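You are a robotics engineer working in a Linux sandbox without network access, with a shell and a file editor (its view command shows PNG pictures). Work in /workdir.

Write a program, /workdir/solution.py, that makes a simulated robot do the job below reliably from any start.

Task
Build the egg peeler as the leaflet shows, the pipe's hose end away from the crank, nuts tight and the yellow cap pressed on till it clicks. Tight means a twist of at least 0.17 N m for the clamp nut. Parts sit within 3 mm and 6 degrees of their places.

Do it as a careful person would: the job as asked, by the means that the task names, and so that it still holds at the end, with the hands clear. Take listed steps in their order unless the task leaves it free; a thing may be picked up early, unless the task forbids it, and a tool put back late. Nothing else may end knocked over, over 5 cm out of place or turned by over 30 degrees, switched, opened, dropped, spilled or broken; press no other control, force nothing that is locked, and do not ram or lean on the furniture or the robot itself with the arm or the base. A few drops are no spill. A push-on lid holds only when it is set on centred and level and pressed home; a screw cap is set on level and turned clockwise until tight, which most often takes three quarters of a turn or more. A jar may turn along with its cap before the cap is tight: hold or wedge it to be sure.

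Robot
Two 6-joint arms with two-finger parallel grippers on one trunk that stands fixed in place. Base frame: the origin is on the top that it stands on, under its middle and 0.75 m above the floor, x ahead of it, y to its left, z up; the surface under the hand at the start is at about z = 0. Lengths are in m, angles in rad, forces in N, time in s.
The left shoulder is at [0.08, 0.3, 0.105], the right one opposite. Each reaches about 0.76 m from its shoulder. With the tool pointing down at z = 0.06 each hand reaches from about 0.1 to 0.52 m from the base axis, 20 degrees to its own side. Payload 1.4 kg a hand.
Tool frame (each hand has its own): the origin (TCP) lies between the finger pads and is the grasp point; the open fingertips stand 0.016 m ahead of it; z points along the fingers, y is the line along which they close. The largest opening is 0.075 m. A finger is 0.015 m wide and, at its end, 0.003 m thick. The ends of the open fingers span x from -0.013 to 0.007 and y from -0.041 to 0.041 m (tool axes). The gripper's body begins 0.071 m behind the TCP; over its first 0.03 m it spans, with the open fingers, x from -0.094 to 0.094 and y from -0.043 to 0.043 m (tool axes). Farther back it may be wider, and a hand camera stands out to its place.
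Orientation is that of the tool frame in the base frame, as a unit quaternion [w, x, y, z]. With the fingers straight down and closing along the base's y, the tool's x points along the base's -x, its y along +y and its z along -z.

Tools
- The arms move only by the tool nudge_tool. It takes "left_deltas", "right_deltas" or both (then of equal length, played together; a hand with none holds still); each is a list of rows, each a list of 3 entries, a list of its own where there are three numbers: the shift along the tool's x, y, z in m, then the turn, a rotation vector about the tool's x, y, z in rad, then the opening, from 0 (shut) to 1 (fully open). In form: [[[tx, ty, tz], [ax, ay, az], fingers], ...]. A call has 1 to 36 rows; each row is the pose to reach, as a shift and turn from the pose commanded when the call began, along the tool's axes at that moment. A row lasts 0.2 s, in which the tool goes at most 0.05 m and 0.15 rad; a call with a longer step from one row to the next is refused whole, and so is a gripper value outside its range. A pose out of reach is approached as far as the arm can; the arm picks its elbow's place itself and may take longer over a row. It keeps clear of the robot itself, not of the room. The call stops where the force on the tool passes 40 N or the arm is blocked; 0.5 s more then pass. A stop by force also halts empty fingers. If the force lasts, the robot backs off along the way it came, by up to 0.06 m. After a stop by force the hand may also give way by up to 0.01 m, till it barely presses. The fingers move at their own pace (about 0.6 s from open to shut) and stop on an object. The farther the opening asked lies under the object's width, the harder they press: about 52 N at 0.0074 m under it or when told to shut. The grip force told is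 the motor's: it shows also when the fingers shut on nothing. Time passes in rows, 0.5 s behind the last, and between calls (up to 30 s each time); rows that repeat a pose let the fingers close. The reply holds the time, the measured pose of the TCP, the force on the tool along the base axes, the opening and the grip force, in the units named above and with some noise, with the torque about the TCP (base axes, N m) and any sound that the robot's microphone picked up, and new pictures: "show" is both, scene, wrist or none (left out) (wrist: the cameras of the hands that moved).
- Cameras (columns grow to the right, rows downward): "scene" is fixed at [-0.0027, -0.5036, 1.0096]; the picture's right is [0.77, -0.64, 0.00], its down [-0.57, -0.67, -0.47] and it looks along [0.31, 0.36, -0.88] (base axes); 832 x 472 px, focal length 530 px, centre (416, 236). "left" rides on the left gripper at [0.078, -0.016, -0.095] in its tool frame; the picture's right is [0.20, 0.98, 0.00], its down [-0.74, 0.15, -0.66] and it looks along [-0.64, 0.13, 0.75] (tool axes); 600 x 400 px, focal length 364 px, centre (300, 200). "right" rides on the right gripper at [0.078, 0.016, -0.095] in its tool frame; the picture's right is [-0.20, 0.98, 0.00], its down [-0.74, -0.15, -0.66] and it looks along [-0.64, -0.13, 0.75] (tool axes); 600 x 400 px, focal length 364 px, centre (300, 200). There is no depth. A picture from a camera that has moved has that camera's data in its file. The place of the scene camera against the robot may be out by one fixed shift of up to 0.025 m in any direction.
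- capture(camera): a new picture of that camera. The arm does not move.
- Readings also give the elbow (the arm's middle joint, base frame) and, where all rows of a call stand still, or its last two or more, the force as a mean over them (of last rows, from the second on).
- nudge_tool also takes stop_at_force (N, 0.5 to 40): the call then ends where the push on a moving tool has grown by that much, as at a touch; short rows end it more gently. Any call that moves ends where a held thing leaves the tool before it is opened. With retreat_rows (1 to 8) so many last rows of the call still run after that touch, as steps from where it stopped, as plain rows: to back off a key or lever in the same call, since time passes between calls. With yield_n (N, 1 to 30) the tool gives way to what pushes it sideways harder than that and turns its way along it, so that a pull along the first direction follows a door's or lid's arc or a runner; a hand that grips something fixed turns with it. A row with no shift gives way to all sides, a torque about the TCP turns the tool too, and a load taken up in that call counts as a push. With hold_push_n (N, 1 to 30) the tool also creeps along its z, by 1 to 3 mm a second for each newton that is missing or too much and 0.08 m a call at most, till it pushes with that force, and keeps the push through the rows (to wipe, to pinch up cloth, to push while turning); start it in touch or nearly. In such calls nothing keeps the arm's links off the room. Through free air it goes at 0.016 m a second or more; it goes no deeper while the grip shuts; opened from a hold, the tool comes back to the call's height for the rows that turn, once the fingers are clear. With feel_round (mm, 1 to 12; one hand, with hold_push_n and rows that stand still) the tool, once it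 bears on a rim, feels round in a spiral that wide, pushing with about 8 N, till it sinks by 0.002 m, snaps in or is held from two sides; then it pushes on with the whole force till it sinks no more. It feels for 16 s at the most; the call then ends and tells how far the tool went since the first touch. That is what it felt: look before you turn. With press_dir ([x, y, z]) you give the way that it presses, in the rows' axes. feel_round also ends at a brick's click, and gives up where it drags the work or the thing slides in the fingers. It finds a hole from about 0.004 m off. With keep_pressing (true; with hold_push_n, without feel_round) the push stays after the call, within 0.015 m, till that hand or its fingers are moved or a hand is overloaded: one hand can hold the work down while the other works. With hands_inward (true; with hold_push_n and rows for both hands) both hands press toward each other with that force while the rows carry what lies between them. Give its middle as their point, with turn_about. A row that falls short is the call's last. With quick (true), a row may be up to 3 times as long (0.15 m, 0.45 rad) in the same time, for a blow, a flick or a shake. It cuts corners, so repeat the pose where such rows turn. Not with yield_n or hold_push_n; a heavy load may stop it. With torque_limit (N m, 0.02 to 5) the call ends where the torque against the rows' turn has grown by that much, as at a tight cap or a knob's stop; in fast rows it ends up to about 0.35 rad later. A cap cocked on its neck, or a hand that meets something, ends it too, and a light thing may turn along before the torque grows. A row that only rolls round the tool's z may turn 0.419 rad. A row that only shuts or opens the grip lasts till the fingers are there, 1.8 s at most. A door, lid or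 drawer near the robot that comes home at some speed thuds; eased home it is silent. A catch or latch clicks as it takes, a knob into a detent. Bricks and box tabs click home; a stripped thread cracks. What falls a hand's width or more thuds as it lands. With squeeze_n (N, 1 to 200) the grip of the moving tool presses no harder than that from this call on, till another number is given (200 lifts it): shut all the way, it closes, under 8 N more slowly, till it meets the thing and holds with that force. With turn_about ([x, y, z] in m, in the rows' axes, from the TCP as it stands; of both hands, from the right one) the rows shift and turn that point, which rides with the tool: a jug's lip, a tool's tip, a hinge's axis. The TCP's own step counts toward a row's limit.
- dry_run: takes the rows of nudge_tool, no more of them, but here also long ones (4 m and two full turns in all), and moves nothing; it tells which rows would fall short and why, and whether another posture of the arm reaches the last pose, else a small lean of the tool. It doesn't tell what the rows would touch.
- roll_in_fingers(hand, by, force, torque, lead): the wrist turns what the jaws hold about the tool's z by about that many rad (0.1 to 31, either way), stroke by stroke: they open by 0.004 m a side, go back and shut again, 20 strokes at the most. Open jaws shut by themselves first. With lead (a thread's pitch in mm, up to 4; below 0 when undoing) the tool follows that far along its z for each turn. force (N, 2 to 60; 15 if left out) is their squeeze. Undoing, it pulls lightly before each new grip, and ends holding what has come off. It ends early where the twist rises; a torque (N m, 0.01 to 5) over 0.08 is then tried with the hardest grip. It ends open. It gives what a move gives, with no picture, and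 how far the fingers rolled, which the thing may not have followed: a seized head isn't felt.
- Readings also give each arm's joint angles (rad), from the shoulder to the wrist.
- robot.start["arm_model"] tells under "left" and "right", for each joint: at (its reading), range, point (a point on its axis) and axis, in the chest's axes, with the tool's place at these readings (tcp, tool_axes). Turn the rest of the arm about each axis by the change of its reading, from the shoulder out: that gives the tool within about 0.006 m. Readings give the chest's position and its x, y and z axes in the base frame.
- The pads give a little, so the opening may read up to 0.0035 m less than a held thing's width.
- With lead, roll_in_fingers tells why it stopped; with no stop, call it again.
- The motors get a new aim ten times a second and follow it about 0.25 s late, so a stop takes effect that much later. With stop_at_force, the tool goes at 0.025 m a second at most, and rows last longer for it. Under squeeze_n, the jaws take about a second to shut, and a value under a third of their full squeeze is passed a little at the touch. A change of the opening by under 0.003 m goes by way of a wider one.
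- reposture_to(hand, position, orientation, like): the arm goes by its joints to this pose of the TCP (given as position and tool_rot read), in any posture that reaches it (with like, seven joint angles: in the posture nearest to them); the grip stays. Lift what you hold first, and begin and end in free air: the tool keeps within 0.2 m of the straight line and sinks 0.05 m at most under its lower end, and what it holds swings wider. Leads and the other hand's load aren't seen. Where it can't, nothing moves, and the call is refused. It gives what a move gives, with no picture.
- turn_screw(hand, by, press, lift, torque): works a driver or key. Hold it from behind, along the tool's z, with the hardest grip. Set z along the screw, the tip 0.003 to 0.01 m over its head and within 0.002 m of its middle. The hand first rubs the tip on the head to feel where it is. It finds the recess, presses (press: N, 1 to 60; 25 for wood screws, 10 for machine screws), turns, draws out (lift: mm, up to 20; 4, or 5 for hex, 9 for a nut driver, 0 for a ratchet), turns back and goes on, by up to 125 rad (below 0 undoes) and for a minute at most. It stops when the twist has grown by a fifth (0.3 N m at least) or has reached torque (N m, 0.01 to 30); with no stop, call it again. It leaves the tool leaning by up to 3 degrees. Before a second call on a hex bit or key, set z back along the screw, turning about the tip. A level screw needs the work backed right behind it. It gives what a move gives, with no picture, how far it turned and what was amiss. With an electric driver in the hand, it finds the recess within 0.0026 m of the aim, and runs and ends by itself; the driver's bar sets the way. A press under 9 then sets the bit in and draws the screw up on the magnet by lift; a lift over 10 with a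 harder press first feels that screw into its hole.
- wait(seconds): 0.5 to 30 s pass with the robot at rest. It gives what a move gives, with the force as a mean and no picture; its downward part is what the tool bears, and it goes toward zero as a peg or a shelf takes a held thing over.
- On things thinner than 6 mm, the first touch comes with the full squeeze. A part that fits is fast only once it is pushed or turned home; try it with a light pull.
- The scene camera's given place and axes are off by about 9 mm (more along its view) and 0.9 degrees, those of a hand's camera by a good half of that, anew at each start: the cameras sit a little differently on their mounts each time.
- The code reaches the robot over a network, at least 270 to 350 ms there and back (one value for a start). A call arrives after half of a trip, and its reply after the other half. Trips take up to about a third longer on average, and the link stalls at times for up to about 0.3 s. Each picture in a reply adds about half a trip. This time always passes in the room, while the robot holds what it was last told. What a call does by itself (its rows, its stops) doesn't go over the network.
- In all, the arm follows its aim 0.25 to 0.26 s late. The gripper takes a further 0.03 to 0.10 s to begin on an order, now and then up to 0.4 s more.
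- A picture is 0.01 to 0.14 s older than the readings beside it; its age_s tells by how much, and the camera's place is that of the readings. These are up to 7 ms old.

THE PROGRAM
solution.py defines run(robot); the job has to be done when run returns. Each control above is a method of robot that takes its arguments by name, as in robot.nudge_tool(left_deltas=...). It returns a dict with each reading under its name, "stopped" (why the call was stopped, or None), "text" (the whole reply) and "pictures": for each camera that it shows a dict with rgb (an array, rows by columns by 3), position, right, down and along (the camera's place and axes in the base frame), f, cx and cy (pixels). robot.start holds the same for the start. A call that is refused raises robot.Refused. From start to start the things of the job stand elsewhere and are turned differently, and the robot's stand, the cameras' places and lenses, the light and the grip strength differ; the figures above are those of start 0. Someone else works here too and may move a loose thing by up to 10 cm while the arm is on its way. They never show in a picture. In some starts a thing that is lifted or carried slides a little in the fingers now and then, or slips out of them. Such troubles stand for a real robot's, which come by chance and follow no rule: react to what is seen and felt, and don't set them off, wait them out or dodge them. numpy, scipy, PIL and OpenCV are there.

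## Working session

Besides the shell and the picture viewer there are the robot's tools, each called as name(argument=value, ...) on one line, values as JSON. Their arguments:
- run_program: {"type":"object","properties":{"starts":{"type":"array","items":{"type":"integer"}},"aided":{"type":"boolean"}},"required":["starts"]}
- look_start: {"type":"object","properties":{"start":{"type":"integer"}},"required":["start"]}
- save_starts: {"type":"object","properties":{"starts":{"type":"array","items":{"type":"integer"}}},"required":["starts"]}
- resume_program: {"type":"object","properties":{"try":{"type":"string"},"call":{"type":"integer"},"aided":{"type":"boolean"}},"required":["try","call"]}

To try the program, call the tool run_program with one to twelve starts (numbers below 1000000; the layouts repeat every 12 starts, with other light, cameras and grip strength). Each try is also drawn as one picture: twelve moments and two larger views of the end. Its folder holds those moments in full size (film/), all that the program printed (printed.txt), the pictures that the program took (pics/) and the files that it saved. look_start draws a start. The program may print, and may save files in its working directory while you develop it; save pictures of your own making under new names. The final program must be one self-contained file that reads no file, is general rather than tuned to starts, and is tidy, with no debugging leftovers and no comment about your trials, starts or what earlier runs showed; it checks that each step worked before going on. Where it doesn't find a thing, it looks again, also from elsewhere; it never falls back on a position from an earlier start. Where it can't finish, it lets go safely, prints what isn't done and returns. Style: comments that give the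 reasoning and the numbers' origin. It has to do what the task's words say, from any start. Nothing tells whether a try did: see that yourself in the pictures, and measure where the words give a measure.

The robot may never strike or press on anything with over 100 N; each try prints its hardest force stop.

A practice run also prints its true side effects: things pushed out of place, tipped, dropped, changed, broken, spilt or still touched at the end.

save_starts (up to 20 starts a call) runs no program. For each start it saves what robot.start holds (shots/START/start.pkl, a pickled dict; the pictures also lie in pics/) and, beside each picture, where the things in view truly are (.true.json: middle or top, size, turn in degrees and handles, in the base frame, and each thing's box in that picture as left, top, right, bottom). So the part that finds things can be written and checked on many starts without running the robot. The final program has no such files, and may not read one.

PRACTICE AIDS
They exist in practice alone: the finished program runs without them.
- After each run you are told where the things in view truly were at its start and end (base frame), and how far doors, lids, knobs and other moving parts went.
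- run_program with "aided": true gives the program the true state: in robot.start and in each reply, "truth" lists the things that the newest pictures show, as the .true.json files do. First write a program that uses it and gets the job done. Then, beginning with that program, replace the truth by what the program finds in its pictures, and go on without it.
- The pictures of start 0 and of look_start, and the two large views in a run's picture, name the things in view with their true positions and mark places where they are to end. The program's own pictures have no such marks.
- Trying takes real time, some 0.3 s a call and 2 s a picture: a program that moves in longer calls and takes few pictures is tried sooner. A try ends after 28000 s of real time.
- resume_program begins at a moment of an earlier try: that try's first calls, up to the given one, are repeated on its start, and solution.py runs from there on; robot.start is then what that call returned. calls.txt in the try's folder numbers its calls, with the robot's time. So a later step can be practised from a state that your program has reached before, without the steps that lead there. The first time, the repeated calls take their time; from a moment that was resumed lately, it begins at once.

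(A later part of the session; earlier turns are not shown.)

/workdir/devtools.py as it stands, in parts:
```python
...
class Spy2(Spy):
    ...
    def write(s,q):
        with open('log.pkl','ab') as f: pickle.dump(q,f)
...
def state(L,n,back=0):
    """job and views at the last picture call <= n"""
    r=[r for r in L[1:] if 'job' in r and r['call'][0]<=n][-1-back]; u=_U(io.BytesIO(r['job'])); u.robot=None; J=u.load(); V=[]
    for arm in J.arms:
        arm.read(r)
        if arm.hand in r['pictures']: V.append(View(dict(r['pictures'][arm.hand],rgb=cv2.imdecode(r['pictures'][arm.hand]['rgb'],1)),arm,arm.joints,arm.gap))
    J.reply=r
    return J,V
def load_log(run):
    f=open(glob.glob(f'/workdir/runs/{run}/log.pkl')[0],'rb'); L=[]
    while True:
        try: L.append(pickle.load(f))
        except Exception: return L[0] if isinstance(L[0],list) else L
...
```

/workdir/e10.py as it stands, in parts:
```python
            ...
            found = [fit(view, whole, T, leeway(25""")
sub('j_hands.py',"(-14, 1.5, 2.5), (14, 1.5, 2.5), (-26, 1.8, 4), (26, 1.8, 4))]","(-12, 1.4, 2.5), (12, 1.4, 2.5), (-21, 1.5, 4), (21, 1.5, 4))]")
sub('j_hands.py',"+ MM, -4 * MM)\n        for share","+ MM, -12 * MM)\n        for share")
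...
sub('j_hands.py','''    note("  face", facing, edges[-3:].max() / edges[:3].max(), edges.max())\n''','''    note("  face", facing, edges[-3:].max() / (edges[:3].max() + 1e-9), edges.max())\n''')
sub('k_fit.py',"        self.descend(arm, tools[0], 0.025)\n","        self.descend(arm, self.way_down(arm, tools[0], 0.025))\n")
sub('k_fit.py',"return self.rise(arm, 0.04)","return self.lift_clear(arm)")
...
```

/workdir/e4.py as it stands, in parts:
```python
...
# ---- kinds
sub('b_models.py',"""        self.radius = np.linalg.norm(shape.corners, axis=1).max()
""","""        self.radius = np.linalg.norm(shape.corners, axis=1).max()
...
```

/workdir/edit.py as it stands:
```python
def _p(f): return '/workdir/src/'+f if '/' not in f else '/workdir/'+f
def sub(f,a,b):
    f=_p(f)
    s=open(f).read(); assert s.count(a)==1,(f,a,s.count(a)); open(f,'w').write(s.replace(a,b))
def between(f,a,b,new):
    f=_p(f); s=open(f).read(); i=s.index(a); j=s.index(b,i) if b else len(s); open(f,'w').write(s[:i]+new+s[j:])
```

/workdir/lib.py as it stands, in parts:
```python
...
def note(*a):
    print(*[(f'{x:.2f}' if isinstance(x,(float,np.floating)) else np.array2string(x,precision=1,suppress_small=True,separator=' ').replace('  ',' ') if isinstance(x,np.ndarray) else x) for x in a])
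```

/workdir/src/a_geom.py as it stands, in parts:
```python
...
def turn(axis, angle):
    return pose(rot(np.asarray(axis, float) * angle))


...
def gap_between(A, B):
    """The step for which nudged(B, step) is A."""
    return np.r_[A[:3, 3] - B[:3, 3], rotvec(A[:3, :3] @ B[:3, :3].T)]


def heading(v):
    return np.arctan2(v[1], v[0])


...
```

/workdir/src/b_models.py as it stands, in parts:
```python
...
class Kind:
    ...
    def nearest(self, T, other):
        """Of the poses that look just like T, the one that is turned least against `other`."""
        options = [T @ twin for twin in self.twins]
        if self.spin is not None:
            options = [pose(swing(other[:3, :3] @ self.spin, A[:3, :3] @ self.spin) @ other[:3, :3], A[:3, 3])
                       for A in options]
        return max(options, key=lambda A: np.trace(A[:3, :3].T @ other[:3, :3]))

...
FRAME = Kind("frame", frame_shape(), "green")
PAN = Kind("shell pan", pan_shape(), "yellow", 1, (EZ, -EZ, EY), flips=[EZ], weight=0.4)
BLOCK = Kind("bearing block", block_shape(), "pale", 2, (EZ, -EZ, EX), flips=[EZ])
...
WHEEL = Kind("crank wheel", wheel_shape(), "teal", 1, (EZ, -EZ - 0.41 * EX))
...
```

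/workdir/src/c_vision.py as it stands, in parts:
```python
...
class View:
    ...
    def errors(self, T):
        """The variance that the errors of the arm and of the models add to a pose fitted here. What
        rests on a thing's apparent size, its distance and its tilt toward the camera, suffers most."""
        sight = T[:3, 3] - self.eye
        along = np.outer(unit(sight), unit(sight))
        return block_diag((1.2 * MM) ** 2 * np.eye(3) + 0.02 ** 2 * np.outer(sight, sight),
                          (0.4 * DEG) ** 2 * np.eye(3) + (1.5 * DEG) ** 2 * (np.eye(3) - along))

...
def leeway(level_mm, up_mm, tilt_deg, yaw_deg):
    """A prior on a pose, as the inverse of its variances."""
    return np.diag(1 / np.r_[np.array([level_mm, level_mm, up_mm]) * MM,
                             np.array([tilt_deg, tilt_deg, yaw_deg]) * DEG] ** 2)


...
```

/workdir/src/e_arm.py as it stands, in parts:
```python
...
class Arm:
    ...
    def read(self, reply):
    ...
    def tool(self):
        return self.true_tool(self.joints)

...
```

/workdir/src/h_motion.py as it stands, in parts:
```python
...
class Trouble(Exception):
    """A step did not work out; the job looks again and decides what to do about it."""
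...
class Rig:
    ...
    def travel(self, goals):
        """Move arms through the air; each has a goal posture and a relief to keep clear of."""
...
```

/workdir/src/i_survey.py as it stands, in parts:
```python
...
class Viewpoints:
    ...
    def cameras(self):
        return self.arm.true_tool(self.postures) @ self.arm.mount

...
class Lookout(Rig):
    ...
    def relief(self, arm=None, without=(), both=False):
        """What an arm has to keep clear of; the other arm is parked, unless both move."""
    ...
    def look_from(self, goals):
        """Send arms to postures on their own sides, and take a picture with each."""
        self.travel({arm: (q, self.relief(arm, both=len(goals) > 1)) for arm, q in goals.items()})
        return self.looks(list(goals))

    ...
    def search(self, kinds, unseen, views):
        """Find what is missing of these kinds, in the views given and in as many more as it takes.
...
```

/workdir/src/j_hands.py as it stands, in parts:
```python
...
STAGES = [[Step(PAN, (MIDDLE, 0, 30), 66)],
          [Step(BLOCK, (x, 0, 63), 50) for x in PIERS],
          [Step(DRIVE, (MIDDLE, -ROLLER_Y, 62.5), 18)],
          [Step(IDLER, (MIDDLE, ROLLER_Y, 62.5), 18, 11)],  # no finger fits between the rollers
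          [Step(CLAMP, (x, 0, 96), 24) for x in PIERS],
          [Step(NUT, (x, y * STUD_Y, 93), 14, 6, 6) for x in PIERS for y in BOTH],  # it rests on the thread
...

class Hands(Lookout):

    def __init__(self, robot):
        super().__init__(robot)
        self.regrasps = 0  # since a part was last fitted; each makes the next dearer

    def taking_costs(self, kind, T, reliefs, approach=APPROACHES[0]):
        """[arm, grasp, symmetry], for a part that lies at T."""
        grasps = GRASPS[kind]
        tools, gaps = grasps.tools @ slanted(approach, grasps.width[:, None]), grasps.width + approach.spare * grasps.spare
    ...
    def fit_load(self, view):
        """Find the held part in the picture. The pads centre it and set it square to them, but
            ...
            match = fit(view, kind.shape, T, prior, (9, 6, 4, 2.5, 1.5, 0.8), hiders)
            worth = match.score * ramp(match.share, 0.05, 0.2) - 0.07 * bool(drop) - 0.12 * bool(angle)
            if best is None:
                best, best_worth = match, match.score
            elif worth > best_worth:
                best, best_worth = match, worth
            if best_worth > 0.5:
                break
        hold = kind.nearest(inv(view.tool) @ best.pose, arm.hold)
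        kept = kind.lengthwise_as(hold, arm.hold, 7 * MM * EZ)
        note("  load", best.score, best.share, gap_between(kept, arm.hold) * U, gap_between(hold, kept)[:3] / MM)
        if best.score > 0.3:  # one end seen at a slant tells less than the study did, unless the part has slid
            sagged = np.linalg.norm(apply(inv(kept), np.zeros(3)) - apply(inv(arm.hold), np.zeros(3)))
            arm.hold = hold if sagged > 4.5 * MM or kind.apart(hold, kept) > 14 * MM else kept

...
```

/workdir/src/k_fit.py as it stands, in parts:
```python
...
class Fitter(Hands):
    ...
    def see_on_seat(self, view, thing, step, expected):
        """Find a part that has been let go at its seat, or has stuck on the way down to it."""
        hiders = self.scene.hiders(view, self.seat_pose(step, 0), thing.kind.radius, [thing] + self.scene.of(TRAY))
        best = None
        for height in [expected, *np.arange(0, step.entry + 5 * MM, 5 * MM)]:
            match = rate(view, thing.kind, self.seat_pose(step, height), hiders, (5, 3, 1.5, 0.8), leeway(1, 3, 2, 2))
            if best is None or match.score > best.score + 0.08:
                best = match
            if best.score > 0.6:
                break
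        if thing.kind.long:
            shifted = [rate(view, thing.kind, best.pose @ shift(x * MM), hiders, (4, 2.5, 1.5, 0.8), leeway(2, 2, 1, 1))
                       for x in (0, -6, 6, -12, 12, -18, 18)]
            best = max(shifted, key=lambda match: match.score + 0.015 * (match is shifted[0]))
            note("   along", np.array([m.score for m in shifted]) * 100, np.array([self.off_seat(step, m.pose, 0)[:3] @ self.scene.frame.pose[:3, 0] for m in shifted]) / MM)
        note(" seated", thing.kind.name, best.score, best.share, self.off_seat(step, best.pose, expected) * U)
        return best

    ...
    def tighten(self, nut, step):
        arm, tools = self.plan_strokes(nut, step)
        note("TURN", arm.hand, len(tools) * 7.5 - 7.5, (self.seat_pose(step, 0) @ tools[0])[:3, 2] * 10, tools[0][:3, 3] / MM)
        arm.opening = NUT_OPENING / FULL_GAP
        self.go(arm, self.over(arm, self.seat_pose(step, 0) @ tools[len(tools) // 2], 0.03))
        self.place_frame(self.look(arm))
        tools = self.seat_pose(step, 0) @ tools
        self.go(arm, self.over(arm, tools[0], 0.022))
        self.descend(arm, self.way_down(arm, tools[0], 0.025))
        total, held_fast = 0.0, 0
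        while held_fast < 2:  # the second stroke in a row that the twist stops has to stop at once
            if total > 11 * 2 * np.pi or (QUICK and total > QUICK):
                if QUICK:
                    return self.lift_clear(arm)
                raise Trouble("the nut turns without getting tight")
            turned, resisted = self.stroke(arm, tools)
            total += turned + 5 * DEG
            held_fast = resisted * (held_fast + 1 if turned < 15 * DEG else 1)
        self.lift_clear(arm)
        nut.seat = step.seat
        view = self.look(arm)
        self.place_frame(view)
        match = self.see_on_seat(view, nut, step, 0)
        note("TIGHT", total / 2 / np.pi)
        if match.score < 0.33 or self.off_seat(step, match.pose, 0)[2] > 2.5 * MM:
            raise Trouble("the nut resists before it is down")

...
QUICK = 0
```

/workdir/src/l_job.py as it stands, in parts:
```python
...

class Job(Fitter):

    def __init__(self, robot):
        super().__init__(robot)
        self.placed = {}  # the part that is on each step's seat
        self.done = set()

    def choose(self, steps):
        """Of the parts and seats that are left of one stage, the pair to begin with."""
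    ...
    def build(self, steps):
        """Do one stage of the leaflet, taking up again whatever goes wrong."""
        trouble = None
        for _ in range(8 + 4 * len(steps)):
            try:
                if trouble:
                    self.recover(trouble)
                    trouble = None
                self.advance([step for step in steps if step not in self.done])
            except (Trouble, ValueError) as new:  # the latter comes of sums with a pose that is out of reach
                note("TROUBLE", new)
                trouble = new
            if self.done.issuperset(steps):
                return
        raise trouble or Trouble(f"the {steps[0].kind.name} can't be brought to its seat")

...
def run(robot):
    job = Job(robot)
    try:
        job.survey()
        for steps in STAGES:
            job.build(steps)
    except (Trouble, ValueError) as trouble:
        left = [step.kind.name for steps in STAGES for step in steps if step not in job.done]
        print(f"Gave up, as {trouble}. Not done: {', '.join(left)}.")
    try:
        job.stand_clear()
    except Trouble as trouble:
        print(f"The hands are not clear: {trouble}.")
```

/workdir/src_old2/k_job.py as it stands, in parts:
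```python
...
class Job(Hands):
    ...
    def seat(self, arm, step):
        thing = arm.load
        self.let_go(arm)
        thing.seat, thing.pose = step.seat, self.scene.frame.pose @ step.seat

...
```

```bash
cd /workdir; cat > e12.py <<'EOF'
from edit import *
sub('b_models.py','"yellow", 1, (EZ, -EZ, EY), flips=[EZ], weight=0.4)','"yellow", flips=[EZ], weight=0.4)')
sub('j_hands.py','''class Hands(Lookout):
''','''def with_handle(view, match, hiders):
    """A match of the wheel, turned till its handle fits too. Too few edges tell that for a plain
    fit to follow, and the wheel turns by up to 8 degrees as the pads close on its hub."""
    turned = [fit(view, WHEEL.shape, match.pose @ turn(EZ, angle * DEG), leeway(0.5, 0.5, 0.3, 3), (2.5, 1.5, 0.8), hiders)
              for angle in (0, -4, 4, -8, 8, -12, 12)]
    note("   handle", np.array([m.score for m in turned]) * 100, np.array([gap_between(m.pose, match.pose)[5] for m in turned]) / DEG)
    return match._replace(pose=max(turned, key=lambda other: other.score + 0.02 * (other is turned[0])).pose)


class Hands(Lookout):
''')
sub('j_hands.py',"""        hold = kind.nearest(inv(view.tool) @ best.pose, arm.hold)
""","""        if kind is WHEEL:
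            best = with_handle(view, best, hiders)
        hold = kind.nearest(inv(view.tool) @ best.pose, arm.hold)
""")
sub('k_fit.py',"""        if thing.kind.long:
            shifted =""","""        if thing.kind is WHEEL:
            best = with_handle(view, best, hiders)
        if thing.kind.long:
            shifted =""")
EOF
python e12.py; python - <<'EOF'
from devtools import *
lib.note=note
for run,ns in (('035_start13',(781,785,793,797)),('035_start19',(845,849,858,862,880,892,896)),('034_start27',(972,977,988,992)),('035_start18',(815,837,841)),('034_start12',(920,933,937)),('035_start21',(790,803))):
    L=load_log(run)
    for n in ns:
        J,V=state(L,n); v=V[0]; w=J.scene.of(WHEEL)[0]; st=STAGES[8][0]
        tr=[t['yaw'] for t in J.reply['truth'] if 'wheel' in t['name']]
        if v.arm.load: J.fit_load(v); P=v.tool@v.arm.hold
        else: P=J.see_on_seat(v,w,st,0).pose
        print(run,n,round(heading(P[:,0])/DEG,1),tr)
EOF
```

```text
   handle [60.6 59.3 67.2 61.4 68.2 61. 68.1] [ 1.2 -2.9  7.8 -7.8  7.9 -12.2  7.9]
  load 0.61 0.73 [ 0.6 0.1 -0.1 1.5 -0.3 -7.7] [0. 0. 0.]
035_start13 781 -82.6 [-83.0]
   handle [58.7 59.5 66.2 58.9 66.5 60.2 66.7] [ 0.3 -3.8  7.7 -7.6  7.8 -12.8  7.9]
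  load 0.59 0.73 [-0.  0.  0.1 1.5 -0.1 -7.7] [0. 0. 0.]
035_start13 785 -82.3 [-82.0]
   handle [59.9 58.6 67. 58.7 67.5 59.2 67.4] [ 0.7 -3.9  7.7 -7.6  7.7 -11.8  7.8]
  load 0.59 0.68 [-0.  0.  0.1 1.4 -0. -7.6] [0. 0. 0.]
035_start13 793 -82.3 [-82.0]
   handle [62.3 59.4 72.7 57.4 72.1 59.3 73. ] [ 0.1 -2.6  7.5 -8.6  7.5 -11.7  7.6]
 seated crank wheel 0.62 0.89 [-0. -1. -1.8 0.1 0.2 8.2]
035_start13 797 -82.0 [-82.0]
   handle [60.9 60.6 68.3 61.8 68.5 62.6 59.2] [ 1.4 -2.8  6.2 -8.2  6.3 -10.8 11.3]
  load 0.60 0.73 [-0.8 0.1 -0.3 1.  0.2 -6.2] [0. 0. 0.]
035_start19 845 -169.6 [-169.0]
   handle [58.2 58.7 65.6 58.7 65.7 60.1 57.6] [ 0.2 -2.7  6.2 -8.  6.2 -10.8 11.4]
  load 0.58 0.73 [ 0. -0.  0.  1. -0. -6.1] [0. 0. 0.]
035_start19 849 -169.6 [-169.0]
   handle [54.2 53.3 61.3 54.5 61.6 55.5 52. ] [ 0.3 -3.  6.1 -8.  6.1 -10.6 11.5]
  load 0.54 0.67 [ 0.1 -0. -0.  1. -0. -6. ] [0. 0. 0.]
035_start19 858 -169.5 [-169.0]
   handle [68.9 68.9 69.4 56.1 56.1 55.6 55.2] [ 0.3  0.2  0.4 -7.3  7.8 -11.6 12.2]
 seated crank wheel 0.69 0.89 [-0.8 0.8 -2.3 -0.4 -0.  8.4]
035_start19 862 -167.5 [-167.0]
   handle [68.4 60.8 69. 61.4 69.1 62.9 58.8] [ 4.5 -3.7  4.7 -7.9  4.7 -11.1 11. ]
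  load 0.60 0.73 [ 0.4 0.1 0.4 0.8 -0.1 -4.5] [0. 0. 0.]
035_start19 880 -171.2 [-171.0]
   handle [64.1 56.4 64.6 57.6 64.5 61.3 54.7] [ 4.5 -3.5  4.6 -8.3  4.7 -12.6 11.4]
  load 0.57 0.69 [ 0.1 0. -0.  0.8 -0.1 -4.4] [0. 0. 0.]
035_start19 892 -171.3 [-171.0]
   handle [69.8 69.3 69.9 59.7 57.6 59.6 55.6] [ 0.3  0.2  0.3 -7.2  7. -12.1 11.5]
 seated crank wheel 0.69 0.90 [-1.1 0.8 -2. -0.6 0.1 5. ]
035_start19 896 -170.9 [-171.0]
   handle [63.5 63.8 62.9 57.5 58.3 57.2 57. ] [ -0.5 -0.7 -0.3 -8.3  7.8 -12.1 12. ]
  load 0.63 0.74 [-0.3 0.1 0.  0.2 0.3 0.4] [0. 0. 0.]
034_start27 972 93.7 [93.0]
   handle [62.4 62.8 57.2 63.1 56.2 56. 55.4] [ -4.5 -4.7  2.9 -4.9  6.3 -12.9 11.4]
  load 0.54 0.74 [ 0.  0.2 -0.2 2.  1.3 4.1] [0. 0. 0.]
034_start27 977 89.7 [90.0]
   handle [57.5 63.7 56.9 63.7 54.9 57.9 54.8] [ -0.3 -5.2  3.7 -5.3  7.6 -13.  11.6]
  load 0.55 0.57 [0. 0. 0. 2.5 0. 4.6] [0. 0. 0.]
034_start27 988 88.8 [89.0]
   handle [65.2 64.9 64.8 53.5 54.8 53.4 53.2] [ -0.3 -0.4 -0.2 -8.6  8.7 -11.9 10.9]
 seated crank wheel 0.65 0.74 [-0.5 0.1 -2.3 -0.1 -0.1 -4.3]
034_start27 992 89.5 [89.0]
   handle [63.5 63.6 63.4 55.9 59.6 57.9 57.3] [ -0.2 -0.4 -0.1 -8.3  7.6 -15.7 11.8]
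  load 0.59 0.77 [-0.4 -0.1 0.5 -0.2 0.1 0.3] [0. 0. 0.]
035_start18 815 38.4 [38.0]
   handle [62.4 62.4 53.3 54.2 55.7 56. 54.8] [ -0.6 -0.7  3.  -9.4  7.9 -12.  12.1]
  load 0.58 0.60 [-0.  0.1 0. -0. -0.  0.6] [0. 0. 0.]
035_start18 837 37.8 [38.0]
   handle [71.4 71.7 70.9 63.1 61. 59.6 60.4] [ 0.  -0.1  0.1 -6.1  6.9 -13.3 11.1]
 seated crank wheel 0.71 0.75 [-0.3 0.4 -2. -0.3 -0.1 -0.4]
035_start18 841 37.8 [38.0]
   handle [63.3 63.5 63.3 60.6 59. 60.1 54. ] [ 0.2  0.  0.5 -7.5  4.7 -11.6 12. ]
  load 0.63 0.74 [ 0.5 -0.2 0.1 -0.1 0.3 -0.2] [0. 0. 0.]
034_start12 920 176.0 [176.0]
   handle [60. 60.5 58.3 56.9 58.1 56.8 52.5] [ -0.2 -0.6  3.8 -7.3  4.5 -10.8  8.8]
  load 0.60 0.70 [ 0.2 -0. -0.2 0.1 0.1 0.2] [0. 0. 0.]
034_start12 933 175.2 [176.0]
   handle [66.3 65.8 66.6 56.1 53.7 55.4 53.8] [ 0.  -0.1  0.1 -7.8  9.4 -11.9 11.6]
 seated crank wheel 0.66 0.90 [ 1.1 -0.7 -2.1 0.  0.3 0.3]
034_start12 937 175.8 [176.0]
   handle [61.6 60.9 62. 49.8 50.5 48.5 47.6] [ 0.1  0.  0.2 -6.2  6.5 -12.7 12.9]
  load 0.61 0.89 [ 0.6 -0.1 0. -0.  0. -0.1] [0. 0. 0.]
035_start21 790 -89.8 [-90.0]
   handle [72.6 72.5 72.9 58.7 56.1 56.4 54.3] [ -0.  -0.1  0.1 -6.7  7.1 -12.4 11.5]
 seated crank wheel 0.73 0.83 [ 0.4 -1.1 -1.5 0.1 -0.2 0.1]
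035_start21 803 -89.6 [-90.0]
```

```bash
cd /workdir; cat lib.py | head -40; sed -n 1,60p src/a_geom.py; grep -n "note(\|\bU\b\|QUICK" src/*.py | cut -c1-90; awk 'length>120' src/*.py | grep -v "note(" | wc -l; python -c "import pyflakes" ; python -c "import pycodestyle"
```

```text
import os; os.environ.setdefault('OPENBLAS_NUM_THREADS','1')
import glob,pickle,time,sys
_src=''.join(open(f).read() for f in sorted(glob.glob('/workdir/src/*.py')))
open('/tmp/all_%d.py'%os.getuid(),'w').write(_src)
exec(compile(_src,'/tmp/all_%d.py'%os.getuid(),'exec'))
np.set_printoptions(precision=2,suppress=True,linewidth=170)
U=np.array([1000]*3+[1/DEG]*3)
def draw(v,items,s=1,gam=0.8,hiders=()):
    im=np.clip(255*(np.maximum(v.image[:,:,::-1],0)/255.)**gam,0,255).astype(np.uint8); im=cv2.resize(im,None,fx=s,fy=s,interpolation=cv2.INTER_CUBIC)
    for sh,T in items:
        E,_=v.edges_of(sh,T,hiders,3000)
        for u in (v.pixels(apply(T,E[:,:3]))+0.5)*s-0.5: cv2.circle(im,tuple(int(x) for x in np.round(u*16)),9,(255,0,255),-1,cv2.LINE_AA,4)
    return im
def truths(L):
    out={}
    for r in L:
        for t in r.get('truth',[]): out[(t['name'],tuple(np.round(t['centre'],2)))]=t
    return list(out.values())
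KINDS={k.name:k for k in PARTS+(FRAME,TRAY,LEAFLET)}
def load_job(robot,s):
    J=Job(robot); C=pickle.load(open(f'/workdir/runs/009_start{s}/cal2.pkl','rb')); L0=pickle.load(open(f'/workdir/shots/{s}/start.pkl','rb'))
    for arm in J.arms:
        arm.first_joints=Arm(arm.hand,L0).joints; arm.measured_mount=C[arm.hand][0]; arm.set_errors(C[arm.hand][1])
    for n,T in pickle.load(open(f'/workdir/runs/009_start{s}/things.pkl','rb')):
        th=Thing(KINDS[n],T if KINDS[n] in PARTS else laid_flat(T),1)
        if n=='tray': th.shape=FITTED_TRAYS['left' if T[1,3]>0 else 'right']
        J.scene.things.append(th)
    return J
class Fake:
    def __init__(s,n): s.start=pickle.load(open(f'/workdir/shots/{n}/start.pkl','rb'))
def note(*a):
    print(*[(f'{x:.2f}' if isinstance(x,(float,np.floating)) else np.array2string(x,precision=1,suppress_small=True,separator=' ').replace('  ',' ') if isinstance(x,np.ndarray) else x) for x in a])
import copy
import itertools
from collections import namedtuple

import cv2
import numpy as np
from numpy.lib.stride_tricks import sliding_window_view
from scipy.linalg import block_diag
from scipy.optimize import linear_sum_assignment
from scipy.spatial import ConvexHull
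from scipy.spatial.transform import Rotation

MM = 0.001
DEG = np.pi / 180
EX, EY, EZ = np.eye(3)
HANDS = ("left", "right")


# ---------------------------------------------------------------- poses

def unit(v):
    return v / np.linalg.norm(v, axis=-1, keepdims=True)


def rot(vector):
    return cv2.Rodrigues(np.asarray(vector, float))[0]


def rotvec(R):
    return Rotation.from_matrix(R).as_rotvec()


def pose(R=None, p=(0, 0, 0)):
    T = np.eye(4)
    if R is not None:
        T[:3, :3] = R
    T[:3, 3] = p
    return T


def shift(x=0.0, y=0.0, z=0.0):
    return pose(None, (x, y, z))


def turn(axis, angle):
    return pose(rot(np.asarray(axis, float) * angle))


def turns(axis, angles):
    """Poses turned about coordinate axis number `axis`, one for each angle."""
    angles = np.asarray(angles, float)
    T = np.zeros(angles.shape + (4, 4)) + np.eye(4)
    i, j = (axis + 1) % 3, (axis + 2) % 3
    T[..., i, i] = T[..., j, j] = np.cos(angles)
    T[..., j, i], T[..., i, j] = np.sin(angles), -np.sin(angles)
    return T


def inv(T):
    return pose(T[:3, :3].T, -T[:3, :3].T @ T[:3, 3])
src/f_scene.py:204:            note("  tray", moved.belief, gap_between(moved.pose, tray.p
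src/h_motion.py:162:            note("   settle", gap_between(T, arm.tool) * U, arm.joints
src/i_survey.py:154:        note(" study", thing.kind.name, [view.arm.hand[0] for view in 
src/i_survey.py:266:        note("  frame", match.score, match.share, gap_between(match.po
src/i_survey.py:289:            note("  seek frame", match.score, match.share, gap_between
src/j_hands.py:67:    note("  face", facing, edges[-3:].max() / (edges[:3].max() + 1e-9), 
src/j_hands.py:76:    note("   handle", np.array([m.score for m in turned]) * 100, np.arra
src/j_hands.py:221:        note(" see", thing.kind.name, arm.hand, match.score, match.shar
src/j_hands.py:263:        note("PICK", thing.kind.name, arm.hand, carry.cost, thing.place
src/j_hands.py:273:        note(" gap", arm.gap / MM, carry.width / MM, "off", gap_between
src/j_hands.py:327:        note("  load", best.score, best.share, gap_between(kept, arm.ho
src/j_hands.py:348:        note("SET", thing.kind.name, stop[:3, 3] / MM, gap_between(arm.
src/j_hands.py:354:        note("PUT BACK")
src/k_fit.py:79:            note("  off", gap_between(arm.tool, goal()) * U)
src/k_fit.py:103:        note(" down", self.off_seat(step, arm.tool @ arm.hold, step.relea
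src/k_fit.py:146:        note("  slot", signs, cost, first)
src/k_fit.py:153:            note("   ends", (apply(inv(self.seat_pose(step, 0)), reached)
src/k_fit.py:185:            note("   along", np.array([m.score for m in shifted]) * 100, 
src/k_fit.py:186:        note(" seated", thing.kind.name, best.score, best.share, self.off
src/k_fit.py:243:        note("   stroke", turned / DEG, gap_between(arm.tool, start)[:3] 
src/k_fit.py:254:        note("TURN", arm.hand, len(tools) * 7.5 - 7.5, (self.seat_pose(st
src/k_fit.py:263:            if total > 11 * 2 * np.pi or (QUICK and total > QUICK):
src/k_fit.py:264:                if QUICK:
src/k_fit.py:275:        note("TIGHT", total / 2 / np.pi)
src/k_fit.py:284:            note("  press", force, arm.force, self.off_seat(step, arm.too
src/k_fit.py:294:QUICK = 0
src/l_job.py:92:                note("TROUBLE", new)
9Traceback (most recent call last):
  File "<string>", line 1, in <module>
    import pyflakes
ModuleNotFoundError: No module named 'pyflakes'
Traceback (most recent call last):
  File "<string>", line 1, in <module>
    import pycodestyle
ModuleNotFoundError: No module named 'pycodestyle'
```

```bash
cd /workdir; sed -n 60,249p src/a_geom.py; sed -n 1,60p src/b_models.py; sed -n 250,362p src/c_vision.py; sed -n 1,42p src/f_scene.py
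```

```text
    return pose(T[:3, :3].T, -T[:3, :3].T @ T[:3, 3])


def apply(T, X):
    return np.asarray(X) @ T[:3, :3].T + T[:3, 3]


def nudged(T, step):
    """T shifted by step[:3] and turned about its own origin by step[3:], in outer axes."""
    return pose(rot(step[3:]) @ T[:3, :3], T[:3, 3] + step[:3])


def gap_between(A, B):
    """The step for which nudged(B, step) is A."""
    return np.r_[A[:3, 3] - B[:3, 3], rotvec(A[:3, :3] @ B[:3, :3].T)]


def heading(v):
    return np.arctan2(v[1], v[0])


def wrap(angle):
    return (angle + np.pi) % (2 * np.pi) - np.pi


def swing(a, b):
    """The smallest rotation that takes direction a to direction b."""
    a, b = unit(np.asarray(a, float)), unit(np.asarray(b, float))
    axis = np.cross(a, b)
    size = np.linalg.norm(axis)
    if size < 1e-9:
        return np.eye(3) if a @ b > 0 else rot(np.pi * across(a)[0])
    return rot(axis / size * np.arctan2(size, a @ b))


def thinned(rows, most):
    return rows[np.linspace(0, len(rows) - 1, min(len(rows), most)).astype(int)]


def across(axis):
    """Two unit vectors square to the axis and to each other."""
    u = unit(np.cross(axis, EX if abs(axis[0]) < 0.8 else EY))
    return u, np.cross(axis, u)


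# ---------------------------------------------------------------- solid models

class Solid:
    """A convex body: its bounding planes, its corners and points along its edges.
    `painted` tells whether it has the main colour of the thing that it belongs to."""

    def __init__(self, corners, painted):
        self.painted = painted
        self.corners = np.asarray(corners, float)
        planes = ConvexHull(self.corners).equations
        self.planes = planes[np.unique(np.round(planes, 5), axis=0, return_index=True)[1]]
        self.barrel = None
        self.edges = []

    def with_straight_edges(self):
        touches = np.abs(self.corners @ self.planes[:, :3].T + self.planes[:, 3]) < 1e-6
        for i, j in itertools.combinations(range(len(self.corners)), 2):
            if (touches[i] & touches[j]).sum() >= 2:
                self.edges.append(line_points(self.corners[i], self.corners[j]))
        return self


EDGE_STEP = 1.5 * MM


def line_points(a, b):
    n = max(1, int(np.linalg.norm(b - a) / EDGE_STEP))
    s = (np.arange(n)[:, None] + 0.5) / n
    return np.c_[a + s * (b - a), np.tile(unit(b - a), (n, 1))]


def circle_points(centre, axis, radius, n=None):
    u, v = across(axis)
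    n = n or max(16, int(2 * np.pi * radius / EDGE_STEP))
    a = 2 * np.pi * np.arange(n)[:, None] / n
    return np.c_[centre + radius * (np.cos(a) * u + np.sin(a) * v), np.cos(a) * v - np.sin(a) * u]


def hull(corners_mm, painted=True):
    return Solid(np.array(corners_mm, float) * MM, painted).with_straight_edges()


def box(xs, ys, zs, painted=True):
    return hull(list(itertools.product(xs, ys, zs)), painted)


def slab(xs, outline_yz):
    return hull([(x, y, z) for x in xs for y, z in outline_yz])


def rod(axis, through, radius, span, painted=True):
    """A cylinder along a coordinate axis; all lengths in mm."""
    ends = [(np.array(through, float) + axis * s) * MM for s in span]
    solid = Solid(np.vstack([circle_points(e, axis, radius * MM, 16)[:, :3] for e in ends]), painted)
    solid.edges = [circle_points(e, axis, radius * MM) for e in ends]
    solid.barrel = np.r_[ends[0], ends[1], radius * MM]
    return solid


def post(x, y, radius, zs, painted=True):
    return rod(EZ, (x, y, 0), radius, zs, painted)


def bore(x, y, z, radius):
    """The rim of an upright hole: seen as an edge, but it hides nothing."""
    return circle_points(np.array([x, y, z]) * MM, EZ, radius * MM)


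class Shape:
    """A union of solids, with the edges that a camera can see of it."""

    def __init__(self, solids, rims=()):
        self.solids = solids
        self.planes = np.vstack([s.planes for s in solids])
        self.first = np.cumsum([0] + [len(s.planes) for s in solids[:-1]])
        self.corners = np.vstack([s.corners for s in solids])
        self.radius = np.linalg.norm(self.corners - self.corners.mean(0), axis=1).max()
        self.barrels = [s.barrel for s in solids if s.barrel is not None]
        edges = np.vstack([e for s in solids for e in s.edges])
        self.edges = np.vstack([edges[self._creased(edges)], *rims])
        self.body = self._body_points()

    def _body_points(self):
        """Two dozen points spread through the parts that have the main colour."""
        chance = np.random.default_rng(0)
        painted = [s for s in self.solids if s.painted]
        sizes = np.array([ConvexHull(s.corners).area for s in painted])
        picks = [painted[k].corners for k in chance.choice(len(painted), 24, p=sizes / sizes.sum())]
        return np.array([0.25 * c.mean(0) + 0.75 * chance.dirichlet(np.full(len(c), 1 / len(c))) @ c
                         for c in picks])

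    def _creased(self, edges):
        """Where solids join flush there is no edge: the body fills half a turn around it."""
        X, t = edges[:, :3], edges[:, 3:]
        u = unit(np.cross(t, [0.31, 0.57, 0.76]))
        v = np.cross(t, u)
        filled = np.mean([self.depth(X + 0.6 * MM * (np.cos(a) * u + np.sin(a) * v)) > 0
                          for a in np.arange(24) * np.pi / 12], axis=0)
        return (filled < 0.44) | ((filled > 0.6) & (filled < 0.9))

    def depth(self, X):
        """How far points lie inside the shape; below zero, about how far outside."""
        out = X @ self.planes[:, :3].T + self.planes[:, 3]
        return -np.maximum.reduceat(out, self.first, axis=1).min(axis=1)

    def outline(self, eye):
        """Edge points and their directions, with the sides of the cylinders as seen from eye."""
        lines = [self.edges]
        for barrel in self.barrels:
            a, b, radius = barrel[:3], barrel[3:6], barrel[6]
            axis = unit(b - a)
            to_eye = (eye - a) - axis * ((eye - a) @ axis)
            far = np.linalg.norm(to_eye)
            if far > 1.05 * radius:
                near = to_eye / far
                side = np.cross(axis, near) * np.sqrt(1 - (radius / far) ** 2)
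                for sign in (-1, 1):
                    rim = radius * (near * radius / far + sign * side)
                    lines.append(line_points(a + rim, b + rim))
        return np.vstack(lines)

    def hides(self, X, eye, grow=-0.25 * MM):
        """Whether the shape, grown by so much, lies between the points and the eye."""
        normals = self.planes[:, :3].astype(np.float32)
        start = X.astype(np.float32) @ normals.T + (self.planes[:, 3] - grow).astype(np.float32)
        rate = (eye - X).astype(np.float32) @ normals.T
        rate[np.abs(rate) < 1e-9] = 1e-9
        t = -start / rate
        enter = np.maximum.reduceat(np.where(rate < 0, t, 0), self.first, axis=1)
        leave = np.minimum.reduceat(np.where(rate > 0, t, 1), self.first, axis=1)
        return (np.maximum(enter, 0) < np.minimum(leave, 1)).any(axis=1)


class Group:
    """Shapes at fixed poses, which can be fitted to a picture as one."""

    def __init__(self, members):
        self.members = [(shape, T, inv(T)) for shape, T in members]

    def outline(self, eye):
        parts = [(shape.outline(apply(back, eye)), T) for shape, T, back in self.members]
        return np.vstack([np.c_[apply(T, e[:, :3]), e[:, 3:] @ T[:3, :3].T] for e, T in parts])

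    def hides(self, X, eye):
        return np.any([shape.hides(apply(back, X), apply(back, eye)) for shape, _, back in self.members], axis=0)


# ---------------------------------------------------------------- the kit
# Sizes are in mm, measured on the parts. The frame's origin is on the table under the middle
# of its plate, with x toward the crank; most other origins are at the part's middle.

PIERS, STUD_Y, ROLLER_Y, GUARD_Y, SPINDLE_XY = (-125, 45), 47, 13, 35, (113, -13)
PLATE_TOP, PIER_TOP, STUD_TOP, SLOT_FLOOR, BOSS_TOP, SPINDLE_TOP = 16, 49.6, 99.6, 60.5, 48, 105.4
BOTH = (-1, 1)


def frame_shape():
    solids = [box((-149.5, 149.5), (-64.5, 64.5), (4, PLATE_TOP)),
              post(*SPINDLE_XY, 10.75, (PLATE_TOP, BOSS_TOP)),
              post(*SPINDLE_XY, 4.9, (BOSS_TOP, SPINDLE_TOP), False)]
    for x, inward in zip(PIERS, (1, -1)):
        solids.append(box((x - 10.5, x + 10.5), (-58.5, 58.5), (PLATE_TOP, PIER_TOP)))
        back, wall, mouth = x + inward * np.array([13.2, 15.45, 27.3])
        for side in BOTH:
            y = side * GUARD_Y
            solids += [post(x, side * STUD_Y, 2.7, (PIER_TOP, STUD_TOP), False),
                       box((back, mouth), (y - 6.6, y + 6.6), (PLATE_TOP, SLOT_FLOOR)),
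                       box((back, wall), (y - 6.6, y + 6.6), (SLOT_FLOOR, 82))]
            solids += [box((wall, mouth), (y + 2.8 * s, y + 6.6 * s), (SLOT_FLOOR, 82)) for s in BOTH]
    return Shape(solids)


def pan_shape():
    def wall(xs, ys):
        return hull([(x - lean * np.sign(x), y - lean * np.sign(y), z)
                     for x in xs for y in ys for z, lean in ((-11, 0.5), (13.6, 0))])
    return Shape([box((-72, 72), (-26.6, 26.6), (-14, -11))]
                 + [wall((-72.5, 72.5), (24.7 * s, 27.1 * s)) for s in BOTH]
                 + [wall((70.1 * s, 72.5 * s), (-27.1, 27.1)) for s in BOTH])


def block_shape():
    bar = (-8.95, 8.95)
    middle = [(-8.3, -4.5), (8.3, -4.5), (8.3, 9.2), (5.7, 13), (-5.7, 13), (-8.3, 9.2)]
    outer = [(47, -4.5), (47, 13), (20.3, 13), (17.7, 9.2), (17.7, -4.5)]
    return Shape([box(bar, (-47, 47), (-13, -4.5)), slab(bar, middle)]
                 + [post(0, STUD_Y * s, 11, (-13, 13)) for s in BOTH]
                 + [slab(bar, [(y * s, z) for y, z in outer]) for s in BOTH],
                 [bore(0, STUD_Y * s, z, 3.5) for s in BOTH for z in (-13, 13)])


def clamp_shape():
    """Its origin is 20 mm over its underside."""
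    prong = [(11.3, 30), (11.3, 44), (8.5, 44), (6.7, 41), (6.7, 30)]
    return Shape([box((-8.9, 8.9), (-47, 47), (-20, -11.7)),
                  box((-3.85, 3.85), (-11.3, 11.3), (-11.7, 30))]
                 + [post(0, STUD_Y * s, 11, (-20, -11.7)) for s in BOTH]
                 + [slab((-3.85, 3.85), [(y * s, z) for y, z in prong]) for s in BOTH],
                 [bore(0, STUD_Y * s, z, 3.35) for s in BOTH for z in (-20, -11.7)])


def shaft(radius, span, painted=True):
    return rod(EX, (0, 0, 0), radius, span, painted)


    view.fingers = []
    match = fit(view, outline, shift(*best) @ view.tool, leeway(5, 5, 0.3, 0.3), (3, 2, 1, 0.8))
    return inv(match.pose) @ view.pose, match.score


# ---------------------------------------------------------------- searching a picture

AREA_LOW, AREA_HIGH = np.array([-0.08, -0.8]), np.array([0.8, 0.8])  # all that the arms can reach
SEARCH_HEIGHT = 0.012
TILE = 32


class Overhead:
    """A picture redrawn as from straight above. There a thing keeps its size and, within one
    tile, its look wherever it lies, so a template can be slid over it cheaply."""

    def __init__(self, view, hiders=()):
        self.view = view
        self.low = np.maximum(view.eye[:2] - 0.52, AREA_LOW)
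        high = np.minimum(view.eye[:2] + 0.52, AREA_HIGH)
        xs, ys = (self.low[k] + MM * np.arange((high[k] - self.low[k]) // (4 * MM) * 4) for k in (0, 1))
        X = np.stack([*np.meshgrid(xs, ys), np.full((len(ys), len(xs)), SEARCH_HEIGHT)], -1)
        uv = np.float32(view.pixels(X))
        image = cv2.remap(view.image, uv[..., 0], uv[..., 1], cv2.INTER_LINEAR,
                          borderMode=cv2.BORDER_REPLICATE)
        coarse = X[::4, ::4]
        clear = view.shows(coarse.reshape(-1, 3), hiders).reshape(coarse.shape[:2])
        self.clear = cv2.erode(np.uint8(clear), np.ones((3, 3), np.uint8)).repeat(2, 0).repeat(2, 1) > 0
        self.image = image[::2, ::2].copy()
        self.edges = edge_maps(*gradients(image), 3)[:, ::2, ::2].copy()
        self.found = {}

    def layers(self, colour, step):
        """Eight edge maps and one of the colour, in cells of `step` times 2 mm. What is out of
        sight counts a little, as it speaks neither for nor against."""
        maps = np.concatenate([self.edges, likeness(self.image, colour)[None]])
        if step > 1:
            maps = np.array([cv2.dilate(m, np.ones((2 * step - 1,) * 2, np.uint8)) for m in maps])
        maps = np.where(self.clear, maps, 0.28)[:, ::step, ::step]
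        return np.uint8(255 * maps)

    def search(self, kind, rest):
        """Rough poses of things of this kind that lie in its rest of that number, as (score, pose)."""
        if (kind, rest) not in self.found:
            found = self._search(kind, kind.rests[rest])
            self.found[kind, rest] = sorted(found, key=lambda entry: -entry[0])[:4 + 5 * kind.count]
        return self.found[kind, rest]

    def _search(self, kind, rest):
        step = 2 if kind.radius > 0.14 else 1
        cell = 2 * MM * step
        layers = self.layers(kind.colour, step)
        margin = int(1.6 * kind.radius / cell) + 2 * TILE
        windows = sliding_window_view(np.pad(layers, ((0, 0), (margin, margin), (margin, margin)),
                                             constant_values=70), (TILE, TILE), axis=(1, 2))
        # Only tiles are tried around which there is some of the thing's colour next to edges.
        hint = np.float32((layers[8] > 128) & (layers[:8].max(0) > 150))
        hint = cv2.boxFilter(hint, -1, (TILE + int(0.7 * kind.radius / cell),) * 2, normalize=False)
        found = []
        for row, column in itertools.product(*(range(0, n - TILE // 2, TILE) for n in hint.shape)):
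            middle = np.r_[self.low + cell * (np.array([column, row]) + TILE // 2), 0]
            if hint[row + TILE // 2, column + TILE // 2] < 0.8 * kind.radius / cell:
                continue
            poses = shift(*middle) @ headings_of(kind, rest, cell)
            scores = np.array([self._slide(kind, T, windows, cell, margin) for T in poses])
            for _ in range(min(kind.count, 3)):
                k, v, u = np.unravel_index(scores.argmax(), scores.shape)
                place = shift(cell * (u - TILE // 2), cell * (v - TILE // 2))
                found.append((scores[k, v, u], place @ poses[k]))
                scores[:, max(v - 7, 0):v + 8, max(u - 7, 0):u + 8] = 0
        return found

    def _slide(self, kind, T, windows, cell, margin):
        eye = self.view.eye
        edges = facing_edges(kind, apply(inv(T), eye))
        X = apply(T, np.vstack([edges[:, :3], edges[:, :3] + MM * edges[:, 3:], kind.shape.body]))
        xy = eye[:2] + (X[:, :2] - eye[:2]) * (SEARCH_HEIGHT - eye[2]) / (X[:, 2:] - eye[2])
        n = len(edges)
        along = xy[n:2 * n] - xy[:n]
        cells = np.round((xy - self.low) / cell).astype(int) + margin - TILE // 2
        cells = np.clip(cells, 0, np.array(windows.shape[2:0:-1]) - 1)
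        outline = windows[direction_bin(along[:, ::-1] * [-1, 1]), cells[:n, 1], cells[:n, 0]]
        colour = windows[8, cells[2 * n:, 1], cells[2 * n:, 0]]
        return (outline.sum(0, np.uint16) / (255 * n)
                * (0.4 + 0.6 * colour.sum(0, np.uint16) / (255 * len(colour))))


def headings_of(kind, rest, cell):
    """A way of lying, turned in steps that move the thing's ends by under two cells."""
    if kind.spin is not None and abs(rest[2, :3] @ kind.spin) > 0.99:
        return rest[None]
    if kind.facing:
        return turns(2, np.arange(-30, 31, 3) * DEG) @ rest
    span = np.pi if any(rest[2, :3] @ twin[:3, :3] @ rest[2, :3] > 0.99 for twin in kind.twins[1:]) \
        else 2 * np.pi
    n = int(np.ceil(span * kind.radius / (2.6 * cell)))
    return turns(2, np.arange(n) * span / n) @ rest


FACING_EDGES = {}


def facing_edges(kind, eye):
    """Up to 80 edge points seen from about that direction; kept, as many directions recur."""
    direction = np.round(unit(eye) * 5)
    key = (kind.name, *direction)
    if key not in FACING_EDGES:
        eye = 0.4 * unit(direction)
        edges = kind.shape.outline(eye)
        edges = thinned(edges, 500)
        edges = edges[~kind.shape.hides(edges[:, :3], eye) & (np.abs(edges[:, 3:] @ unit(eye)) < 0.85)]
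        FACING_EDGES[key] = thinned(edges, 80)
    return FACING_EDGES[key]


# ---------------------------------------------------------------- what lies where

def laid_flat(T):
    return shift(*T[:2, 3]) @ turn(EZ, heading(T[:, 0]))


class Thing:
    """Something on the table. A part that has been fitted has a `seat`: its pose on the frame."""

    def __init__(self, kind, T, belief=0.0):
        self.kind, self.shape, self.pose, self.belief = kind, kind.shape, T, belief
        self.seat = None
        self.held = False

    @property
    def place(self):
        return self.pose[:3, 3]

    def overlaps(self, other):
        if np.linalg.norm(self.place - other.place) > self.kind.radius + other.kind.radius:
            return False
        return any(np.mean(a.shape.depth(apply(inv(a.pose) @ b.pose, b.shape.body)) > -2.5 * MM) > 0.45
                   for a, b in ((self, other), (other, self)))


# The robot's own fixed parts: the camera mast and the column of each arm.
MAST = Shape([post(0, 0, 56, (0, 60)), post(0, 0, 36, (60, 900))])
ARM_FOOT = Shape([post(0, 0, 42, (0, 70))])
ROBOT_PARTS = [(MAST, np.eye(4))] + [(ARM_FOOT, shift(*BASE[hand])) for hand in HANDS]


class Relief:
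    """The height of the table and all that stands on it, in cells of 1 mm. What is clear of it
    can be reached from straight above."""

    LOW, SIZE = np.array([-0.3, -0.9]), (1200, 1800)

    def __init__(self, bodies):
        self.height = np.zeros(self.SIZE, np.float32)
        for shape, T in bodies:
```

```bash
cd /workdir; cat > e13.py <<'EOF'
from edit import *
between('k_fit.py',"            if total > 11 * 2 * np.pi or","            turned, resisted = self.stroke",'''            if total > 11 * 2 * np.pi:  # a nut's 6 mm of thread take six and a half turns
                raise Trouble("the nut turns without getting tight")
''')
sub('k_fit.py',"\nQUICK = 0","")
sub('l_job.py',"except (Trouble, ValueError) as new:  # the latter comes of sums with a pose that is out of reach","except MISHAPS as new:")
sub('l_job.py',"    except (Trouble, ValueError) as trouble:","    except MISHAPS as trouble:")
sub('l_job.py',"    except Trouble as trouble:","    except MISHAPS as trouble:")
sub('l_job.py',"class Job(Fitter):","MISHAPS = Trouble, ValueError, IndexError  # the last two come of sums with a pose that is out of reach\n\n\nclass Job(Fitter):")
sub('i_survey.py',"""        self.travel({arm: (q, self.relief(arm, both=len(goals) > 1)) for arm, q in goals.items()})
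""","""        with contextlib.suppress(Trouble):  # a picture from short of there is of use too
            self.travel({arm: (q, self.relief(arm, both=len(goals) > 1)) for arm, q in goals.items()})
""")
sub('a_geom.py',"import copy\n",'''"""Builds the egg peeler with two arms and their hand cameras.

1. Survey. The frame is found by fitting its outline to pictures. Seen from many postures, it
   also calibrates both arms, whose readings are some degrees off. Then the trays, the leaflet
   and the loose parts are searched for.
2. The leaflet's stages, in its order. Each part is looked at again just before it is taken, with
   a grasp that suits both where it lies and where it goes; if none does, it is put down on the
   way and taken anew. Over its seat, the part and the frame are measured in one picture, which
   leaves little of the arm's errors. Once let go, it is checked on its seat.
3. Nuts are turned stroke by stroke till their twist stops the hand; the cap is pressed till it clicks.

A step that fails raises Trouble. The hands are then emptied, what is lost is searched for, and the
step is tried again in another way.

Poses are 4 x 4 matrices in the robot's base frame; lengths are in m unless marked as mm.
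"""
import contextlib
import copy
''')
EOF
python e13.py; cat > build.py <<'EOF'
import glob,re,ast,builtins,sys
src=''.join(open(f).read() for f in sorted(glob.glob('/workdir/src/*.py')))
lines=[l for l in src.split('\n') if not re.match(r'\s*note\(',l)]
out='\n'.join(lines); tree=ast.parse(out)
for i,l in enumerate(lines,1):
    if len(l)>120: print('LONG',i,l)
    if l!=l.rstrip(): print('TRAIL',i)
    if re.search(r'\bU\b|QUICK|note\(|truth',l): print('DEV',i,l)
loads={n.id for n in ast.walk(tree) if isinstance(n,ast.Name) and isinstance(n.ctx,ast.Load)}|{n.attr for n in ast.walk(tree) if isinstance(n,ast.Attribute) and isinstance(n.ctx,ast.Load)}
defs=set(dir(builtins))
for n in ast.walk(tree):
    if isinstance(n,(ast.FunctionDef,ast.ClassDef)):
        defs.add(n.name)
        if n.name not in loads and not n.name.startswith('__') and n.name!='run': print('UNUSED def',n.name)
    if isinstance(n,ast.Name) and isinstance(n.ctx,ast.Store): defs.add(n.id)
    if isinstance(n,ast.arg): defs.add(n.arg)
    if isinstance(n,ast.alias): defs.add((n.asname or n.name).split('.')[0]); (n.asname or n.name) in loads or print('UNUSED import',n.name)
    if isinstance(n,ast.ExceptHandler) and n.name: defs.add(n.name)
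    if isinstance(n,ast.Attribute) and isinstance(n.ctx,ast.Store) and n.attr not in loads: print('UNUSED attr',n.attr)
    if isinstance(n,ast.FunctionDef):
        L={m.id for m in ast.walk(n) if isinstance(m,ast.Name) and isinstance(m.ctx,ast.Load)}
        for m in ast.walk(n):
            v=m.id if isinstance(m,ast.Name) and isinstance(m.ctx,ast.Store) else m.arg if isinstance(m,ast.arg) else None
            if v and v not in L and v not in ('_','self'): print('UNUSED local',n.name,v)
for n in tree.body:
    if isinstance(n,ast.Assign):
        for m in ast.walk(n.targets[0]):
            if isinstance(m,ast.Name) and m.id not in loads: print('UNUSED global',m.id)
print('UNDEFINED',{n.id for n in ast.walk(tree) if isinstance(n,ast.Name) and isinstance(n.ctx,ast.Load)}-defs)
open(sys.argv[1] if len(sys.argv)>1 else '/workdir/final.py','w').write(out); print(len(lines),'lines')
EOF
python build.py
```

```text
LONG 1166                      if kind.shape.depth(apply(inv(thing.pose), [[*place[:2], thing.place[2] + top - MM]]))[0] > 0), None)
LONG 1400     gaps = [from_rod(mirrored, rod[:3], rod[3:6]) - rod[6] for rod in FIXED_RODS] + [from_rod(X, shoulder, elbow) - 0.055]
LONG 1850                      / (8 + np.abs(viewpoints.postures - looker.joints).max(1) + 8 * looker.reluctance(cameras @ inv(looker.mount))))
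LONG 1852                 worth *= (0.1 + ramp(np.abs(ways @ axis), 0.6, 0.15)) * (0.3 + ramp(np.abs(ways @ np.cross(axis, EZ)), 0.1, 0.5))
LONG 2081     turned = [fit(view, WHEEL.shape, match.pose @ turn(EZ, angle * DEG), leeway(0.5, 0.5, 0.3, 3), (2.5, 1.5, 0.8), hiders)
LONG 2095         tools, gaps = grasps.tools @ slanted(approach, grasps.width[:, None]), grasps.width + approach.spare * grasps.spare
LONG 2119         wishes = [np.abs(reach.max(0) - 0.37)] * max(3, 14 // len(poses)) + list(np.abs(reach - 0.3) + 0.1 * reach[::-1])
LONG 2186         path = through(np.array([arm.joints, self.over(arm, arm.tool, height / 2), self.over(arm, arm.tool, height)]), 4)
LONG 2201             aside = abs((above[:3, 3] - below[:3, 3] - level * EZ) @ y)  # leaning back must not put a finger on the part
UNUSED local outline eye
UNUSED local hides eye
UNUSED attr torque
UNDEFINED set()
2767 lines
```

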